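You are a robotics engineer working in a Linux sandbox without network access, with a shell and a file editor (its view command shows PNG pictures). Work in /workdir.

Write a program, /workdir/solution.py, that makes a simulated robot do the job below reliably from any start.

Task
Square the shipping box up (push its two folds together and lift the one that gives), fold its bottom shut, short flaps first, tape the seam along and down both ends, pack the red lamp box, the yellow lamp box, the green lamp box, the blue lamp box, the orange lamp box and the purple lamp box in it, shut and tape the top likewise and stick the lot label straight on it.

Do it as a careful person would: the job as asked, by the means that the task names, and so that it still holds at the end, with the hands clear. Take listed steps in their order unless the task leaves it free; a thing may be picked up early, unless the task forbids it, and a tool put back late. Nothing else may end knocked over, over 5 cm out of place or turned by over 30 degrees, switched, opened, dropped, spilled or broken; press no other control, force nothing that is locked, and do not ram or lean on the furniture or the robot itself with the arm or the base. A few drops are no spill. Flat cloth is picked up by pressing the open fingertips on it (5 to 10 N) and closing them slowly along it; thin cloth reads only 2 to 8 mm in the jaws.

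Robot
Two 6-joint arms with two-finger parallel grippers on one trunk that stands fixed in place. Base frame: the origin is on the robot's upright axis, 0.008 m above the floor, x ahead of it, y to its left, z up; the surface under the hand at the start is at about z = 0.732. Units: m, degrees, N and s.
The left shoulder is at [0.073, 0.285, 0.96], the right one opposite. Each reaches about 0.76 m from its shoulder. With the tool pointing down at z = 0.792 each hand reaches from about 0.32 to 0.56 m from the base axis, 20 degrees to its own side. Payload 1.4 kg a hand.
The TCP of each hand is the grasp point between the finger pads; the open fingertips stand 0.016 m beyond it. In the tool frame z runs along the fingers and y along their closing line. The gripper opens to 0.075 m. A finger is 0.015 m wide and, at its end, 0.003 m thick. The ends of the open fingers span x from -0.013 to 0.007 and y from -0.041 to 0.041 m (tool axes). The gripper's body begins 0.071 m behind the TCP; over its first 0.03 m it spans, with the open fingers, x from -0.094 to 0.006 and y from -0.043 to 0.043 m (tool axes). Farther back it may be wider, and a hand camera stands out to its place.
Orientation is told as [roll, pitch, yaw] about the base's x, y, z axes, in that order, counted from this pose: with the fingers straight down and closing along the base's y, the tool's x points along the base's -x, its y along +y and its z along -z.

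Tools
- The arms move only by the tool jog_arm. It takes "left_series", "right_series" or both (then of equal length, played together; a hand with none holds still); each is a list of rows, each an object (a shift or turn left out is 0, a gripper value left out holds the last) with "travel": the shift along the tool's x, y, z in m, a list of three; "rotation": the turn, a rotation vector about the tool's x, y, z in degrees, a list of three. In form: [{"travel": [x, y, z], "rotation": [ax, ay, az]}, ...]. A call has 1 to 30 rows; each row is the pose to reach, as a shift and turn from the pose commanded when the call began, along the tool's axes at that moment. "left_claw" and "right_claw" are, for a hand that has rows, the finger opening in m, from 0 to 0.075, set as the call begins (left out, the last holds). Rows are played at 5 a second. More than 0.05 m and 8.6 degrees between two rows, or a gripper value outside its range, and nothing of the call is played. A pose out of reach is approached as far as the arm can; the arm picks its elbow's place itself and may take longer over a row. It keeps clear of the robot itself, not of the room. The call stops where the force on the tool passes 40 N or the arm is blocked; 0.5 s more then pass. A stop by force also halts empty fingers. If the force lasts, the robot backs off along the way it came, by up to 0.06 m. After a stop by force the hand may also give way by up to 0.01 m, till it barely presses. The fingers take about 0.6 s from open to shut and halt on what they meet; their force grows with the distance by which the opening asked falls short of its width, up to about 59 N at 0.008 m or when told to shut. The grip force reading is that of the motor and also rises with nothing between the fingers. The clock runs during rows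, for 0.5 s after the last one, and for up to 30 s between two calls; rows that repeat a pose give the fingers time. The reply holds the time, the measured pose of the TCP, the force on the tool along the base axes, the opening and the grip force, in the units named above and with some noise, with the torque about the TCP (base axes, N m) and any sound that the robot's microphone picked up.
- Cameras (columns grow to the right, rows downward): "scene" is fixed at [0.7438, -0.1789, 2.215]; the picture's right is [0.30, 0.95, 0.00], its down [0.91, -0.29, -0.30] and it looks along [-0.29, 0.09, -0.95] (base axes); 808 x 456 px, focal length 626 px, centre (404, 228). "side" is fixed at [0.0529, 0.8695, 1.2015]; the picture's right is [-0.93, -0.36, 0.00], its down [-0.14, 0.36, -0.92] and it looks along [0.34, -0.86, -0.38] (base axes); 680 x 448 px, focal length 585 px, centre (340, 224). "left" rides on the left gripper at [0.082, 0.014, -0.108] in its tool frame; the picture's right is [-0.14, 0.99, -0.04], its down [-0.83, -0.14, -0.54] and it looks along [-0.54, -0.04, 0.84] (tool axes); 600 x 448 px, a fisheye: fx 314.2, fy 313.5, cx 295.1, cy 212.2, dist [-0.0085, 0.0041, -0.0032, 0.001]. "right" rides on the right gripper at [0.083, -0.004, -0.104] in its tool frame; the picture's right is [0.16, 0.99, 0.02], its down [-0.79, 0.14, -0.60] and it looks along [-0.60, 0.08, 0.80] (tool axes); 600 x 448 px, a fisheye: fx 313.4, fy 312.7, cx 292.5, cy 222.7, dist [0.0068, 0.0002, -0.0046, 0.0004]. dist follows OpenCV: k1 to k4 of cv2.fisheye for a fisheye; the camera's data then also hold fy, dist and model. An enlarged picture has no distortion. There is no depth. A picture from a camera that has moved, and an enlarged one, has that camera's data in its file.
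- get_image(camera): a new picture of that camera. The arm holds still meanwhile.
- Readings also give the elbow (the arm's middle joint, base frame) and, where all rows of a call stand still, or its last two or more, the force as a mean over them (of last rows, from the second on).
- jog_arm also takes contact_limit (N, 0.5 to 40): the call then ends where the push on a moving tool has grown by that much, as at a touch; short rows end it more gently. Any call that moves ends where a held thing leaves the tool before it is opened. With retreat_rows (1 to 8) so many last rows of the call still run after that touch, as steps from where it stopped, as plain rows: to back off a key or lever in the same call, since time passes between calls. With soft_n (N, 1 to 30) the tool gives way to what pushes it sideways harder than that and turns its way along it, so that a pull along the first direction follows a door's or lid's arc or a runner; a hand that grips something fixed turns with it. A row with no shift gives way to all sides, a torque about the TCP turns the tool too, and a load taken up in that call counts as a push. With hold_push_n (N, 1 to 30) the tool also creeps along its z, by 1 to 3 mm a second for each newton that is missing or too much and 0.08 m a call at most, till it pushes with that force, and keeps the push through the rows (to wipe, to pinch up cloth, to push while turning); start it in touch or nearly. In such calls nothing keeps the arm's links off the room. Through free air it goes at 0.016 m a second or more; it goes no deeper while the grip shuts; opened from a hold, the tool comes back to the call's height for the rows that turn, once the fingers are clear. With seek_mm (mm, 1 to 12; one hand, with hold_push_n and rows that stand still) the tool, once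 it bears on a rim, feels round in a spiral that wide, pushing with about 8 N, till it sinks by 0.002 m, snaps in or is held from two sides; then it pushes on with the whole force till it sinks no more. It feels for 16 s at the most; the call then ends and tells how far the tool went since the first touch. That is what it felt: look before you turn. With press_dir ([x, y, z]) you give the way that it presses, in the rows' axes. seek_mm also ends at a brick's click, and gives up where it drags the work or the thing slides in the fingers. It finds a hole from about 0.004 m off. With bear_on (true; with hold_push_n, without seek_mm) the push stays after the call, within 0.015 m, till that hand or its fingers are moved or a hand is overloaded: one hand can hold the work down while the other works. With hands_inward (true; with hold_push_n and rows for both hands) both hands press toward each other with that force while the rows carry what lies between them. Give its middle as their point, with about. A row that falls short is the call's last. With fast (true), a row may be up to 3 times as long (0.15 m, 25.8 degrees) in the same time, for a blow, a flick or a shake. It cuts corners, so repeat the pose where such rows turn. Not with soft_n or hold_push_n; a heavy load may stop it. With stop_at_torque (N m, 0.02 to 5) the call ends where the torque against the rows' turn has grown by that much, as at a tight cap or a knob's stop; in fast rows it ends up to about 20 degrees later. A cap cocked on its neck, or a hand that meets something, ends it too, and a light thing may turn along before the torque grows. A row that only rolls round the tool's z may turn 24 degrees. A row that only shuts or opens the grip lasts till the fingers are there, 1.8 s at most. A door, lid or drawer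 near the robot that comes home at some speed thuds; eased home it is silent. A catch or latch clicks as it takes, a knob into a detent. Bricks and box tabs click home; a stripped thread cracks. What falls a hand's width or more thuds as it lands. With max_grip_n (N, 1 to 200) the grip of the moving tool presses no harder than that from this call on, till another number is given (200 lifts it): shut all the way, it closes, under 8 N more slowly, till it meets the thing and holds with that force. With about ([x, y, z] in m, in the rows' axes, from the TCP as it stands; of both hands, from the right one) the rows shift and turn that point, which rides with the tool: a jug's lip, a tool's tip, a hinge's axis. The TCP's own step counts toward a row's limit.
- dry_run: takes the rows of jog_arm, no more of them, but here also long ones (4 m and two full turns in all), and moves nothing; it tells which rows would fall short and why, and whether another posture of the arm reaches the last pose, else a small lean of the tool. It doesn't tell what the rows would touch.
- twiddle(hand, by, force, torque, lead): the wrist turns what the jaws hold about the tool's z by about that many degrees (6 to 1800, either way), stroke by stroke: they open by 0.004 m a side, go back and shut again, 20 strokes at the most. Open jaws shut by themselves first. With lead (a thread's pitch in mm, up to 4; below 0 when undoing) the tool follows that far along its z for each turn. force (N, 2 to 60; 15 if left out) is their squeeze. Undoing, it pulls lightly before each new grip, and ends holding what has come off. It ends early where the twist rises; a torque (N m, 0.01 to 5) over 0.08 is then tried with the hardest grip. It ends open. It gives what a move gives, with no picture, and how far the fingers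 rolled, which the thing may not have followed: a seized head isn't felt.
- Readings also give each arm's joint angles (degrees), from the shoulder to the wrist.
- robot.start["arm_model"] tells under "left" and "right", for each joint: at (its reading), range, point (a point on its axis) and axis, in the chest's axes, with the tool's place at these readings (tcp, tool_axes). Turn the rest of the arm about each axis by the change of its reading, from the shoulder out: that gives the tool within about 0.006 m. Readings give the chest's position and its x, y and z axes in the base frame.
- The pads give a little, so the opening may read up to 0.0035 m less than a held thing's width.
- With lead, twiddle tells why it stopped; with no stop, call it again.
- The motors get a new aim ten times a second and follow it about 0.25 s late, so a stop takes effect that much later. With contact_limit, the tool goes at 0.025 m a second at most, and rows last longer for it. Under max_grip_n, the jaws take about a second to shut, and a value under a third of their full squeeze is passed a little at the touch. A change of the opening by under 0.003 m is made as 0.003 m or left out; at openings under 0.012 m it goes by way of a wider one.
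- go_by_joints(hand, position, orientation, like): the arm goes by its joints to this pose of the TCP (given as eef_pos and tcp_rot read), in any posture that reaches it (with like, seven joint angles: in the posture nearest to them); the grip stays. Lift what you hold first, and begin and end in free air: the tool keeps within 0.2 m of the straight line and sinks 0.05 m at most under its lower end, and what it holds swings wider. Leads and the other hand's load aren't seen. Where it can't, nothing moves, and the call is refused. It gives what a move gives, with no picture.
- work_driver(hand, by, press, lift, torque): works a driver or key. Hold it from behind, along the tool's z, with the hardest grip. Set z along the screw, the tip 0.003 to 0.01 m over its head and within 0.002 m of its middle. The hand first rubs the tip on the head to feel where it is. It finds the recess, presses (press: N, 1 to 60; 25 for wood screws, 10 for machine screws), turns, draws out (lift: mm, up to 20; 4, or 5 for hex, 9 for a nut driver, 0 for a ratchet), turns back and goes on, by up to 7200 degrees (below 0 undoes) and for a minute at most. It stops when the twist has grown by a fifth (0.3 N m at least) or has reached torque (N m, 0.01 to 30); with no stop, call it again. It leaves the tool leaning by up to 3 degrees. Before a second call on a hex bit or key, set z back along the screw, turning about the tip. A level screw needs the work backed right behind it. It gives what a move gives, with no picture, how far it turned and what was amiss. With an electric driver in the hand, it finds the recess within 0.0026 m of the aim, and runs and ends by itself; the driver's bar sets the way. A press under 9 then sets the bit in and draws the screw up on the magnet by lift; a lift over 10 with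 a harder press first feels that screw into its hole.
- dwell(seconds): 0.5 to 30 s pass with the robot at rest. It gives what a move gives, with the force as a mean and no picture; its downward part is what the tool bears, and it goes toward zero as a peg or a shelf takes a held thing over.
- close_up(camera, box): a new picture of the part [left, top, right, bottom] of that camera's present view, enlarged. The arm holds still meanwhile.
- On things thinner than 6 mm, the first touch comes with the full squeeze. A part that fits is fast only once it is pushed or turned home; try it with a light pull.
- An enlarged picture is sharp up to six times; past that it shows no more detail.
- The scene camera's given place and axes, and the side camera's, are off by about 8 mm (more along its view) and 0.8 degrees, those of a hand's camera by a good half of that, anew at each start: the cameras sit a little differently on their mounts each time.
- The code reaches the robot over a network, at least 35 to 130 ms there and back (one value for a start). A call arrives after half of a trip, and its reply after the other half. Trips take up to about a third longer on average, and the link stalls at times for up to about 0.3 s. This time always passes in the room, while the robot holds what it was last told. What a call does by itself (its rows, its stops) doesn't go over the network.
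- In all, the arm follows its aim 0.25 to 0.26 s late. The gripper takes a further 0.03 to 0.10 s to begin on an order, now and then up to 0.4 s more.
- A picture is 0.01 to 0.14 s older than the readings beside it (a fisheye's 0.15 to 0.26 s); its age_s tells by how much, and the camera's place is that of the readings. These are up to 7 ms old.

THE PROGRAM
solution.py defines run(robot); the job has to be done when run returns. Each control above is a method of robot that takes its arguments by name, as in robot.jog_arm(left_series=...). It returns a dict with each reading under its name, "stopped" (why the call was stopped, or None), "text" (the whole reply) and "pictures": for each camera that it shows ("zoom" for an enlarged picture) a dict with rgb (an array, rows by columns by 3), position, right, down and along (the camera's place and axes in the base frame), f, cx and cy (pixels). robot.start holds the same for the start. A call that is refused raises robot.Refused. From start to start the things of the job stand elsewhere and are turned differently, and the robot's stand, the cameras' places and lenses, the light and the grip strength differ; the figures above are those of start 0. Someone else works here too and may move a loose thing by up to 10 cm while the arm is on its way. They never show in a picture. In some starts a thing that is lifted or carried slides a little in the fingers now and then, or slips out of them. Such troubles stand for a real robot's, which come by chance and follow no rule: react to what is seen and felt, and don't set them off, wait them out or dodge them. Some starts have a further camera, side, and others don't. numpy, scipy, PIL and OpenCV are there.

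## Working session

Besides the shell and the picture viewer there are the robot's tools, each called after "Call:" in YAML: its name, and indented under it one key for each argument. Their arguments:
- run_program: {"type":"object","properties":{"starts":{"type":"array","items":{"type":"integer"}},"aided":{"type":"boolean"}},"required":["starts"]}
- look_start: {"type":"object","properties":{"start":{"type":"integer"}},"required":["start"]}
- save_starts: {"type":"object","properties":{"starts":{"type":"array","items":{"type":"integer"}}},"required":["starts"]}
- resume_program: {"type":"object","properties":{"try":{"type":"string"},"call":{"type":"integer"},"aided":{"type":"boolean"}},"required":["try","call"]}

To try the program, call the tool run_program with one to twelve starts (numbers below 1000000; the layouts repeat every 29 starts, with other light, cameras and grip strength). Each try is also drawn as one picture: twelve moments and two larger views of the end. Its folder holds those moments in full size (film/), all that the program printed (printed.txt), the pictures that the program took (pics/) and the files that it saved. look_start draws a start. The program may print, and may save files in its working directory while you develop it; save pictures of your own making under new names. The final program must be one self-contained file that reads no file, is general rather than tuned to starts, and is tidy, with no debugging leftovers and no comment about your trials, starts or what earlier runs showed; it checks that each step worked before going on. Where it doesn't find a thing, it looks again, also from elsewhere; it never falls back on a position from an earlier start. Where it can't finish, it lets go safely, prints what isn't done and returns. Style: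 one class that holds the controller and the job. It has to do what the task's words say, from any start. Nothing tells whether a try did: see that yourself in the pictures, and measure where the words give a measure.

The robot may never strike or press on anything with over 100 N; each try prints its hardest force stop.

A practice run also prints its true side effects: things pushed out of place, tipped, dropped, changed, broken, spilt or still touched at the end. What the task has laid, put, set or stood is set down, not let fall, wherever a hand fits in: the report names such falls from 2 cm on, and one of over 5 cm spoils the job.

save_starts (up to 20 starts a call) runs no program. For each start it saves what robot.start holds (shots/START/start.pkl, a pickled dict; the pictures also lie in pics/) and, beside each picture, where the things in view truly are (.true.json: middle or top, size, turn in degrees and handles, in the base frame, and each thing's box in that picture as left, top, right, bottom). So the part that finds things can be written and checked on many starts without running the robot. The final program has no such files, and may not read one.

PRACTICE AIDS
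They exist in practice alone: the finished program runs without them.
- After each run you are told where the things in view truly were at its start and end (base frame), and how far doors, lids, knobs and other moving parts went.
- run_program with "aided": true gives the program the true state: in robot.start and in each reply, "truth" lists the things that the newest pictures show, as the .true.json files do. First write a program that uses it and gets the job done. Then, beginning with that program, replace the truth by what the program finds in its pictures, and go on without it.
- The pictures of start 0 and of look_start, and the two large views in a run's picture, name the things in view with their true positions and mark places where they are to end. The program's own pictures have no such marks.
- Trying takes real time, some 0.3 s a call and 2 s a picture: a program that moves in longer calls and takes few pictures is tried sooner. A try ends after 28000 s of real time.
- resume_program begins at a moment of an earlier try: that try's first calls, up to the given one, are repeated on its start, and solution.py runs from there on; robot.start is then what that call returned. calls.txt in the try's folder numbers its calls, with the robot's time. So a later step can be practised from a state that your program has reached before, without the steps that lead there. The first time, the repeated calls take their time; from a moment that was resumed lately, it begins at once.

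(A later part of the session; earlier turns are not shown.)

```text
truly, at the start (base frame, m): shipping box middle [0.472, 0.069, 0.735], turned -88.0 degrees; red lamp box middle [0.316, -0.224, 0.777], turned 42.0 degrees; shipping box inside top [0.423, 0.068, 0.811], turned -88.0 degrees; yellow lamp box middle [0.383, -0.257, 0.777], turned -160.0 degrees; green lamp box middle [0.384, -0.418, 0.777], turned -133.0 degrees; blue lamp box middle [0.371, -0.509, 0.777], turned 38.0 degrees; orange lamp box middle [0.493, -0.281, 0.777], turned 177.0 degrees; purple lamp box middle [0.378, -0.332, 0.777], turned -2.0 degrees; lot label middle [0.499, 0.501, 0.808], turned -67.0 degrees; shipping box front bottom flap middle [0.379, 0.066, 0.735], turned to 0.0 degrees (shut 90.0, open 0.0); shipping box left bottom flap middle [0.382, 0.102, 0.741], turned to 0.0 degrees (shut 90.0, open 0.0); shipping box back bottom flap middle [0.383, -0.083, 0.744], turned to 0.0 degrees (shut 90.0, open 0.0); shipping box back wall middle [0.477, -0.081, 0.744], turned to 178.0 degrees (shut 90.0, open 0.0); shipping box left wall middle [0.471, 0.104, 0.741], turned to 2.0 degrees (shut 90.0, open 0.0); shipping box back top flap middle [0.57, -0.078, 0.744], turned to 0.0 degrees (shut 90.0, open 0.0); shipping box left top flap middle [0.561, 0.107, 0.741], turned to 0.0 degrees (shut 90.0, open 0.0)
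truly, at the end (base frame, m): shipping box middle [0.488, 0.126, 0.79], turned -59.0 degrees; red lamp box middle [0.421, 0.162, 0.784], turned 29.0 degrees; shipping box inside top [0.422, 0.086, 0.741], turned -59.0 degrees; yellow lamp box middle [0.497, 0.051, 0.784], turned -150.0 degrees; green lamp box middle [0.461, 0.11, 0.78], turned -59.0 degrees; orange lamp box middle [0.444, 0.018, 0.784], turned 30.0 degrees; purple lamp box middle [0.405, 0.077, 0.78], turned 121.0 degrees; lot label middle [0.455, 0.103, 0.848], turned -149.0 degrees; shipping box left top flap middle [0.386, 0.148, 0.842], turned to 89.8 degrees (shut 90.0, open 0.0); packing tape roll middle [0.521, -0.506, 0.756], turned 19.0 degrees; shipping box left wall middle [0.365, 0.181, 0.79], turned to 88.6 degrees (shut 90.0, open 0.0)
truly, parts that move: shipping box front bottom flap turns from 90 (shut) to 0 (open) degrees: 0 at the start, -5.9 to 90.3 on the way, 90 at the end; shipping box left bottom flap turns from 90 (shut) to 0 (open) degrees: 0 at the start, 0 to 112.2 on the way, 89.7 at the end; shipping box back bottom flap turns from 90 (shut) to 0 (open) degrees: 0 at the start, -4.5 to 90.3 on the way, 90 at the end; shipping box back wall turns from 90 (shut) to 0 (open) degrees: 178 at the start, 45 to 178 on the way, 91.4 at the end; shipping box left wall turns from 90 (shut) to 0 (open) degrees: 2 at the start, 2 to 135 on the way, 88.6 at the end; shipping box back top flap turns from 90 (shut) to 0 (open) degrees: 0 at the start, -4.4 to 90.3 on the way, 90.1 at the end; shipping box left top flap turns from 90 (shut) to 0 (open) degrees: 0 at the start, 0 to 100.2 on the way, 89.8 at the end; shipping box front top flap turns from 90 (shut) to 0 (open) degrees: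 0 at the start, -0.2 to 90.3 on the way, 90.2 at the end

start 1019: the program ran to its end; ended at 1292 s after 583 calls; force stops 0; side effects: none; picture: runs/155_start1019/film.png
truly, at the start (base frame, m): shipping box middle [0.511, 0.119, 0.747], turned -106.0 degrees; red lamp box middle [0.634, -0.303, 0.788], turned 45.0 degrees; shipping box inside top [0.464, 0.133, 0.824], turned -106.0 degrees; yellow lamp box middle [0.554, -0.217, 0.788], turned 139.0 degrees; green lamp box middle [0.428, -0.367, 0.788], turned 16.0 degrees; blue lamp box middle [0.517, -0.28, 0.788], turned -49.0 degrees; orange lamp box middle [0.439, -0.18, 0.788], turned 75.0 degrees; purple lamp box middle [0.609, -0.391, 0.788], turned -122.0 degrees; lot label middle [0.504, 0.481, 0.821], turned -62.0 degrees; shipping box back bottom flap middle [0.38, 0.001, 0.757], turned to 0.0 degrees (shut 90.0, open 0.0); shipping box right bottom flap middle [0.374, -0.034, 0.75], turned to -0.0 degrees (shut 90.0, open 0.0); shipping box front bottom flap middle [0.421, 0.145, 0.747], turned to 0.0 degrees (shut 90.0, open 0.0); shipping box right wall middle [0.46, -0.059, 0.75], turned to 2.0 degrees (shut 90.0, open 0.0); shipping box left bottom flap middle [0.434, 0.178, 0.754], turned to 0.0 degrees (shut 90.0, open 0.0); shipping box back wall middle [0.47, -0.025, 0.757], turned to 178.0 degrees (shut 90.0, open 0.0); shipping box left wall middle [0.521, 0.153, 0.754], turned to 2.0 degrees (shut 90.0, open 0.0)
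truly, at the end (base frame, m): shipping box middle [0.509, 0.081, 0.803], turned -67.0 degrees; red lamp box middle [0.457, 0.128, 0.795], turned 21.0 degrees; shipping box inside top [0.438, 0.052, 0.754], turned -67.0 degrees; yellow lamp box middle [0.508, 0.008, 0.795], turned 111.0 degrees; green lamp box middle [0.484, 0.068, 0.791], turned -157.0 degrees; blue lamp box middle [0.399, 0.106, 0.795], turned 22.0 degrees; orange lamp box middle [0.452, -0.021, 0.795], turned -68.0 degrees; purple lamp box middle [0.423, 0.046, 0.791], turned 114.0 degrees; lot label middle [0.474, 0.064, 0.861], turned -159.0 degrees; shipping box left top flap middle [0.412, 0.118, 0.855], turned to 89.9 degrees (shut 90.0, open 0.0); shipping box left wall middle [0.396, 0.152, 0.803], turned to 87.9 degrees (shut 90.0, open 0.0); shipping box right top flap middle [0.467, -0.019, 0.855], turned to 89.9 degrees (shut 90.0, open 0.0)
truly, parts that move: shipping box back bottom flap turns from 90 (shut) to 0 (open) degrees: 0 at the start, -6.9 to 90.3 on the way, 90 at the end; shipping box right bottom flap turns from 90 (shut) to 0 (open) degrees: -0 at the start, -0 to 112 on the way, 89.7 at the end; shipping box front bottom flap turns from 90 (shut) to 0 (open) degrees: 0 at the start, -3.9 to 90.3 on the way, 90 at the end; shipping box right wall turns from 90 (shut) to 0 (open) degrees: 2 at the start, 2 to 135 on the way, 87.9 at the end; shipping box left bottom flap turns from 90 (shut) to 0 (open) degrees: 0 at the start, 0 to 114.9 on the way, 89.7 at the end; shipping box back wall turns from 90 (shut) to 0 (open) degrees: 178 at the start, 45 to 178 on the way, 92.1 at the end; shipping box left wall turns from 90 (shut) to 0 (open) degrees: 2 at the start,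 2 to 135 on the way, 87.9 at the end; shipping box back top flap turns from 90 (shut) to 0 (open) degrees: 0 at the start, -3.8 to 90.3 on the way, 90.2 at the end

start 1020: the program ran to its end; ended at 1208 s after 546 calls; force stops 0; side effects: none; picture: runs/155_start1020/film.png
truly, at the start (base frame, m): red lamp box middle [0.575, -0.354, 0.792], turned 81.0 degrees; shipping box inside top [0.47, -0.026, 0.828], turned -78.0 degrees; yellow lamp box middle [0.492, -0.336, 0.792], turned -145.0 degrees; green lamp box middle [0.386, -0.485, 0.792], turned -48.0 degrees; blue lamp box middle [0.397, -0.329, 0.792], turned -104.0 degrees; orange lamp box middle [0.488, -0.498, 0.792], turned -113.0 degrees; purple lamp box middle [0.401, -0.566, 0.792], turned -125.0 degrees; lot label middle [0.497, 0.397, 0.825], turned -123.0 degrees; shipping box left bottom flap middle [0.423, 0.0, 0.758], turned to 0.0 degrees (shut 90.0, open 0.0); shipping box front bottom flap middle [0.426, -0.035, 0.752], turned to 0.0 degrees (shut 90.0, open 0.0); shipping box left wall middle [0.511, 0.019, 0.758], turned to 2.0 degrees (shut 90.0, open 0.0); shipping box back bottom flap middle [0.457, -0.182, 0.761], turned to 0.0 degrees (shut 90.0, open 0.0); shipping box right bottom flap middle [0.468, -0.215, 0.754], turned to -0.0 degrees (shut 90.0, open 0.0); shipping box left top flap middle [0.599, 0.037, 0.758], turned to 0.0 degrees (shut 90.0, open 0.0); shipping box back wall middle [0.549, -0.162, 0.761], turned to 178.0 degrees (shut 90.0, open 0.0); blue tape gun middle [0.568, 0.17, 0.779], turned 55.0 degrees
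truly, at the end (base frame, m): shipping box middle [0.502, -0.103, 0.807], turned -65.0 degrees; red lamp box middle [0.447, -0.056, 0.8], turned -68.0 degrees; shipping box inside top [0.432, -0.135, 0.758], turned -65.0 degrees; yellow lamp box middle [0.506, -0.183, 0.8], turned 23.0 degrees; green lamp box middle [0.478, -0.121, 0.796], turned 25.0 degrees; blue lamp box middle [0.389, -0.08, 0.8], turned 113.0 degrees; orange lamp box middle [0.45, -0.206, 0.8], turned -66.0 degrees; purple lamp box middle [0.418, -0.144, 0.796], turned -65.0 degrees; lot label middle [0.467, -0.12, 0.865], turned -155.0 degrees; shipping box back top flap middle [0.398, -0.153, 0.863], turned to 90.1 degrees (shut 90.0, open 0.0); shipping box back wall middle [0.364, -0.169, 0.807], turned to 91.1 degrees (shut 90.0, open 0.0); shipping box right top flap middle [0.463, -0.203, 0.859], turned to 89.8 degrees (shut 90.0, open 0.0); shipping box left top flap middle [0.403, -0.069, 0.859], turned to 89.8 degrees (shut 90.0, open 0.0); shipping box front top flap middle [0.467, -0.119, 0.863], turned to 90.1 degrees (shut 90.0, open 0.0); label feeder middle [0.529, 0.377, 0.787], turned -123.0 degrees; shipping box right wall middle [0.48, -0.238, 0.807], turned to 88.9 degrees (shut 90.0, open 0.0)
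truly, parts that move: shipping box left bottom flap turns from 90 (shut) to 0 (open) degrees: 0 at the start, 0 to 108.8 on the way, 89.7 at the end; shipping box front bottom flap turns from 90 (shut) to 0 (open) degrees: 0 at the start, -7.1 to 90.3 on the way, 90 at the end; shipping box left wall turns from 90 (shut) to 0 (open) degrees: 2 at the start, 2 to 135 on the way, 88.9 at the end; shipping box back bottom flap turns from 90 (shut) to 0 (open) degrees: 0 at the start, -5.6 to 90.3 on the way, 90 at the end; shipping box right bottom flap turns from 90 (shut) to 0 (open) degrees: -0 at the start, -0 to 109.5 on the way, 89.7 at the end; shipping box left top flap turns from 90 (shut) to 0 (open) degrees: 0 at the start, 0 to 102.3 on the way, 89.8 at the end; shipping box back wall turns from 90 (shut) to 0 (open) degrees: 178 at the start, 45 to 178 on the way, 91.1 at the end; shipping box front top flap turns from 90 (shut) to 0 (open) degrees: 0 at the start, -1.2 to 90.3 on the way, 90.1 at the end

start 1021: the program ran to its end; ended at 1243 s after 548 calls; force stops 0; side effects: none; picture: runs/155_start1021/film.png
truly, at the start (base frame, m): shipping box middle [0.498, -0.001, 0.736], turned -81.0 degrees; red lamp box middle [0.498, -0.524, 0.777], turned 70.0 degrees; shipping box inside top [0.45, -0.009, 0.813], turned -81.0 degrees; yellow lamp box middle [0.495, -0.355, 0.777], turned -109.0 degrees; green lamp box middle [0.524, -0.287, 0.777], turned -173.0 degrees; blue lamp box middle [0.408, -0.385, 0.777], turned 87.0 degrees; orange lamp box middle [0.627, -0.336, 0.777], turned 89.0 degrees; purple lamp box middle [0.648, -0.413, 0.777], turned -55.0 degrees; lot label middle [0.488, 0.412, 0.809], turned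 -63.0 degrees; shipping box left bottom flap middle [0.404, 0.019, 0.743], turned to 0.0 degrees (shut 90.0, open 0.0); shipping box front bottom flap middle [0.406, -0.016, 0.736], turned to 0.0 degrees (shut 90.0, open 0.0); shipping box left wall middle [0.493, 0.034, 0.743], turned to 2.0 degrees (shut 90.0, open 0.0); shipping box back bottom flap middle [0.43, -0.164, 0.745], turned to 0.0 degrees (shut 90.0, open 0.0); shipping box right bottom flap middle [0.44, -0.198, 0.739], turned to -0.0 degrees (shut 90.0, open 0.0); shipping box back wall middle [0.523, -0.149, 0.745], turned to 178.0 degrees (shut 90.0, open 0.0); shipping box left top flap middle [0.581, 0.049, 0.743], turned to 0.0 degrees (shut 90.0, open 0.0)
truly, at the end (base frame, m): shipping box middle [0.537, 0.001, 0.792], turned -70.0 degrees; red lamp box middle [0.491, 0.05, 0.784], turned -73.0 degrees; shipping box inside top [0.465, -0.026, 0.742], turned -70.0 degrees; yellow lamp box middle [0.535, -0.072, 0.784], turned 107.0 degrees; green lamp box middle [0.513, -0.009, 0.781], turned 19.0 degrees; blue lamp box middle [0.427, 0.033, 0.784], turned -74.0 degrees; orange lamp box middle [0.475, -0.094, 0.784], turned -72.0 degrees; purple lamp box middle [0.449, -0.028, 0.781], turned -162.0 degrees; lot label middle [0.496, -0.014, 0.849], turned -159.0 degrees; shipping box right top flap middle [0.491, -0.096, 0.844], turned to 89.9 degrees (shut 90.0, open 0.0); shipping box back top flap middle [0.43, -0.042, 0.847], turned to 90.2 degrees (shut 90.0, open 0.0)
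truly, parts that move: shipping box left bottom flap turns from 90 (shut) to 0 (open) degrees: 0 at the start, 0 to 114.1 on the way, 89.7 at the end; shipping box front bottom flap turns from 90 (shut) to 0 (open) degrees: 0 at the start, -5.1 to 90.3 on the way, 90 at the end; shipping box left wall turns from 90 (shut) to 0 (open) degrees: 2 at the start, 2 to 135 on the way, 88.9 at the end; shipping box back bottom flap turns from 90 (shut) to 0 (open) degrees: 0 at the start, -4.9 to 90.3 on the way, 90 at the end; shipping box right bottom flap turns from 90 (shut) to 0 (open) degrees: -0 at the start, -0.1 to 110.2 on the way, 89.7 at the end; shipping box back wall turns from 90 (shut) to 0 (open) degrees: 178 at the start, 45 to 178 on the way, 91.1 at the end; shipping box left top flap turns from 90 (shut) to 0 (open) degrees: 0 at the start, 0 to 97 on the way, 89.9 at the end; shipping box front top flap turns from 90 (shut) to 0 (open) degrees: 0 at the start, -0.7 to 90.3 on the way, 90.2 at the end

start 1022: the program ran to its end; ended at 1211 s after 553 calls; force stops 0; side effects: none; picture: runs/155_start1022/film.png
truly, at the start (base frame, m): red lamp box middle [0.494, -0.196, 0.789], turned -7.0 degrees; shipping box inside top [0.446, 0.123, 0.825], turned -89.0 degrees; yellow lamp box middle [0.41, -0.208, 0.789], turned -167.0 degrees; green lamp box middle [0.49, -0.315, 0.789], turned 150.0 degrees; blue lamp box middle [0.579, -0.222, 0.789], turned -10.0 degrees; orange lamp box middle [0.455, -0.453, 0.789], turned 172.0 degrees; purple lamp box middle [0.586, -0.322, 0.789], turned -108.0 degrees; lot label middle [0.403, 0.465, 0.821], turned -85.0 degrees; shipping box front bottom flap middle [0.402, 0.123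, 0.748], turned to 0.0 degrees (shut 90.0, open 0.0); shipping box left bottom flap middle [0.405, 0.158, 0.755], turned to 0.0 degrees (shut 90.0, open 0.0); shipping box back bottom flap middle [0.403, -0.027, 0.757], turned to 0.0 degrees (shut 90.0, open 0.0); shipping box right bottom flap middle [0.408, -0.062, 0.751], turned to -0.0 degrees (shut 90.0, open 0.0); shipping box left wall middle [0.495, 0.159, 0.755], turned to 2.0 degrees (shut 90.0, open 0.0); shipping box back wall middle [0.497, -0.026, 0.757], turned to 178.0 degrees (shut 90.0, open 0.0); blue tape gun middle [0.467, 0.311, 0.775], turned 23.0 degrees; shipping box left top flap middle [0.585, 0.16, 0.755], turned to 0.0 degrees (shut 90.0, open 0.0)
truly, at the end (base frame, m): shipping box middle [0.496, 0.09, 0.804], turned -54.0 degrees; red lamp box middle [0.432, 0.121, 0.797], turned -54.0 degrees; shipping box inside top [0.435, 0.045, 0.754], turned -54.0 degrees; yellow lamp box middle [0.513, 0.011, 0.797], turned 36.0 degrees; green lamp box middle [0.466, 0.067, 0.793], turned -144.0 degrees; blue lamp box middle [0.376, 0.088, 0.797], turned 36.0 degrees; orange lamp box middle [0.461, -0.023, 0.797], turned 35.0 degrees; purple lamp box middle [0.417, 0.031, 0.793], turned 126.0 degrees; lot label middle [0.468, 0.071, 0.861], turned -144.0 degrees; shipping box left top flap middle [0.39, 0.105, 0.856], turned to 89.9 degrees (shut 90.0, open 0.0); shipping box left wall middle [0.368, 0.136, 0.804], turned to 90.7 degrees (shut 90.0, open 0.0); label feeder middle [0.44, 0.468, 0.784], turned -85.0 degrees
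truly, parts that move: shipping box front bottom flap turns from 90 (shut) to 0 (open) degrees: 0 at the start, -3.5 to 90.3 on the way, 90 at the end; shipping box left bottom flap turns from 90 (shut) to 0 (open) degrees: 0 at the start, -0.1 to 119.3 on the way, 89.7 at the end; shipping box back bottom flap turns from 90 (shut) to 0 (open) degrees: 0 at the start, -4.8 to 90.3 on the way, 90 at the end; shipping box right bottom flap turns from 90 (shut) to 0 (open) degrees: -0 at the start, -0 to 110.4 on the way, 89.7 at the end; shipping box left wall turns from 90 (shut) to 0 (open) degrees: 2 at the start, 2 to 135 on the way, 90.7 at the end; shipping box back wall turns from 90 (shut) to 0 (open) degrees: 178 at the start, 45 to 178 on the way, 89.3 at the end; shipping box left top flap turns from 90 (shut) to 0 (open) degrees: 0 at the start, 0 to 100 on the way, 89.9 at the end; shipping box front top flap turns from 90 (shut) to 0 (open) degrees: 0 at the start, -1.5 to 90.3 on the way, 90.2 at the end

start 1023: the program ran to its end; ended at 1133 s after 511 calls; force stops 0; side effects: none; picture: runs/155_start1023/film.png
truly, at the start (base frame, m): shipping box middle [0.373, 0.03, 0.749], turned -80.0 degrees; red lamp box middle [0.353, -0.513, 0.789], turned -118.0 degrees; shipping box inside top [0.325, 0.022, 0.826], turned -80.0 degrees; yellow lamp box middle [0.393, -0.33, 0.789], turned 113.0 degrees; green lamp box middle [0.431, -0.46, 0.789], turned 86.0 degrees; blue lamp box middle [0.522, -0.24, 0.789], turned 10.0 degrees; orange lamp box middle [0.321, -0.31, 0.789], turned -175.0 degrees; purple lamp box middle [0.564, -0.349, 0.789], turned 174.0 degrees; lot label middle [0.443, 0.488, 0.822], turned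 -97.0 degrees; shipping box left bottom flap middle [0.279, 0.049, 0.755], turned to 0.0 degrees (shut 90.0, open 0.0); shipping box front bottom flap middle [0.281, 0.014, 0.749], turned to 0.0 degrees (shut 90.0, open 0.0); shipping box left wall middle [0.368, 0.065, 0.755], turned to 2.0 degrees (shut 90.0, open 0.0); shipping box back bottom flap middle [0.306, -0.134, 0.758], turned to 0.0 degrees (shut 90.0, open 0.0); shipping box back wall middle [0.399, -0.118, 0.758], turned to 178.0 degrees (shut 90.0, open 0.0); shipping box left top flap middle [0.456, 0.08, 0.755], turned to 0.0 degrees (shut 90.0, open 0.0); shipping box front top flap middle [0.466, 0.046, 0.749], turned to 0.0 degrees (shut 90.0, open 0.0)
truly, at the end (base frame, m): shipping box middle [0.526, 0.09, 0.805], turned -73.0 degrees; red lamp box middle [0.479, 0.138, 0.796], turned -166.0 degrees; shipping box inside top [0.453, 0.068, 0.755], turned -73.0 degrees; green lamp box middle [0.498, 0.075, 0.792], turned 104.0 degrees; blue lamp box middle [0.419, 0.122, 0.796], turned 15.0 degrees; orange lamp box middle [0.458, -0.006, 0.796], turned 18.0 degrees; purple lamp box middle [0.435, 0.059, 0.792], turned 106.0 degrees; lot label middle [0.49, 0.077, 0.862], turned -163.0 degrees; blue tape gun middle [0.448, 0.32, 0.776], turned -5.0 degrees; label feeder middle [0.481, 0.484, 0.785], turned -97.0 degrees; shipping box left wall middle [0.421, 0.172, 0.805], turned to 87.4 degrees (shut 90.0, open 0.0); shipping box left top flap middle [0.434, 0.136, 0.856], turned to 89.9 degrees (shut 90.0, open 0.0); shipping box right top flap middle [0.473, -0.006, 0.856], turned to 89.9 degrees (shut 90.0, open 0.0); shipping box back top flap middle [0.418, 0.051, 0.86], turned to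 90.2 degrees (shut 90.0, open 0.0); shipping box right wall middle [0.486, -0.042, 0.805], turned to 87.4 degrees (shut 90.0, open 0.0); shipping box back wall middle [0.381, 0.04, 0.805], turned to 92.6 degrees (shut 90.0, open 0.0)
truly, parts that move: shipping box left bottom flap turns from 90 (shut) to 0 (open) degrees: 0 at the start, 0 to 111.4 on the way, 89.7 at the end; shipping box front bottom flap turns from 90 (shut) to 0 (open) degrees: 0 at the start, -5.8 to 90.3 on the way, 90 at the end; shipping box left wall turns from 90 (shut) to 0 (open) degrees: 2 at the start, 2 to 135 on the way, 87.4 at the end; shipping box back bottom flap turns from 90 (shut) to 0 (open) degrees: 0 at the start, -15.2 to 90.3 on the way, 90 at the end; shipping box back wall turns from 90 (shut) to 0 (open) degrees: 178 at the start, 45 to 178 on the way, 92.6 at the end; shipping box left top flap turns from 90 (shut) to 0 (open) degrees: 0 at the start, 0 to 99.5 on the way, 89.9 at the end; shipping box front top flap turns from 90 (shut) to 0 (open) degrees: 0 at the start, -0.1 to 90.3 on the way, 90.2 at the end; shipping box back top flap turns from 90 (shut) to 0 (open) degrees: 0 at the start, -12.7 to 90.3 on the way, 90.2 at the end
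```

```bash
cd /workdir; cmp solution.py /tmp/solution_155.py && echo same; ls -d runs/155*; for d in runs/155*; do echo "== $d"; cat $d/printed.txt; done; grep -n -i "stopped\|held thing" runs/155*/calls.txt | head -60
```

```text
same
runs/155_start1012
runs/155_start1013
runs/155_start1014
runs/155_start1015
runs/155_start1016
runs/155_start1017
runs/155_start1018
runs/155_start1019
runs/155_start1020
runs/155_start1021
runs/155_start1022
runs/155_start1023
== runs/155_start1012
== runs/155_start1013
== runs/155_start1014
== runs/155_start1015
== runs/155_start1016
== runs/155_start1017
== runs/155_start1018
== runs/155_start1019
== runs/155_start1020
== runs/155_start1021
== runs/155_start1022
== runs/155_start1023
```

```bash
cd /workdir; d=$(ls -d runs/155* | head -1); ls $d; ls $d/film; ls $d/pics | tail -8; tail -5 $d/calls.txt; cat tools/mont.py; wc solution.py
```

```text
calls.txt
film
film.png
pics
printed.txt
solution.py
00_0s.png
01_35s.png
02_75s.png
03_99s.png
04_162s.png
05_268s.png
06_396s.png
07_551s.png
08_723s.png
09_845s.png
10_997s.png
11_1166s.png
571_zoom.json
571_zoom.png
572_zoom.json
572_zoom.png
586_zoom.json
586_zoom.png
587_zoom.json
587_zoom.png
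532 1161.3 s jog_arm
533 1162.5 s jog_arm
534 1165.7 s jog_arm
535 1165.8 s close_up
536 1166.0 s close_up
import sys,cv2,numpy as np
def mont(files,cols,out,scale=1.0,labels=None):
    ims=[cv2.imread(f) if isinstance(f,str) else f for f in files]
    ims=[cv2.resize(i,None,fx=scale,fy=scale,interpolation=cv2.INTER_AREA if scale<1 else cv2.INTER_CUBIC) for i in ims]
    h=max(i.shape[0] for i in ims);w=max(i.shape[1] for i in ims)
    rows=(len(ims)+cols-1)//cols
    M=np.zeros((rows*h,cols*w,3),np.uint8)
    for k,i in enumerate(ims):
        r,c=divmod(k,cols);M[r*h:r*h+i.shape[0],c*w:c*w+i.shape[1]]=i
        lab=labels[k] if labels else (files[k][-28:] if isinstance(files[k],str) else str(k))
        cv2.putText(M,lab,(c*w+4,r*h+14),0,0.45,(0,255,255),1,cv2.LINE_AA)
    cv2.imwrite(out,M)
if __name__=='__main__':
    mont(sys.argv[4:],int(sys.argv[2]),sys.argv[1],float(sys.argv[3]))
  2271  14788 127188 solution.py
```

```bash
cd /workdir; ./py tools/mont.py /tmp/end155.png 3 0.7 $(for d in runs/155*; do ls $d/film/11_*; done); ./py tools/mont.py /tmp/endz155.png 4 0.55 $(for d in runs/155*; do ls $d/pics/*zoom.png | sort -t/ -k4 -n | tail -1; done); ./py -c "
import cv2
for f in ['/tmp/end155.png','/tmp/endz155.png']: print(cv2.imread(f).shape)"; for d in runs/155*; do echo $d $(tail -1 $d/calls.txt); done; cut -d' ' -f4- runs/155_start1013/calls.txt | sort | uniq -c
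```

```text
(1120, 1344, 3)
(753, 1776, 3)
runs/155_start1012 536 1166.0 s close_up
runs/155_start1013 564 1257.4 s close_up
runs/155_start1014 561 1227.8 s close_up
runs/155_start1015 552 1176.9 s close_up
runs/155_start1016 550 1233.2 s close_up
runs/155_start1017 598 1294.9 s close_up
runs/155_start1018 524 1121.6 s close_up
runs/155_start1019 583 1292.1 s close_up
runs/155_start1020 546 1208.2 s close_up
runs/155_start1021 548 1242.5 s close_up
runs/155_start1022 553 1211.3 s close_up
runs/155_start1023 511 1132.8 s close_up
     81 close_up
     43 dwell
     44 get_image
      4 go_by_joints
    392 jog_arm
```

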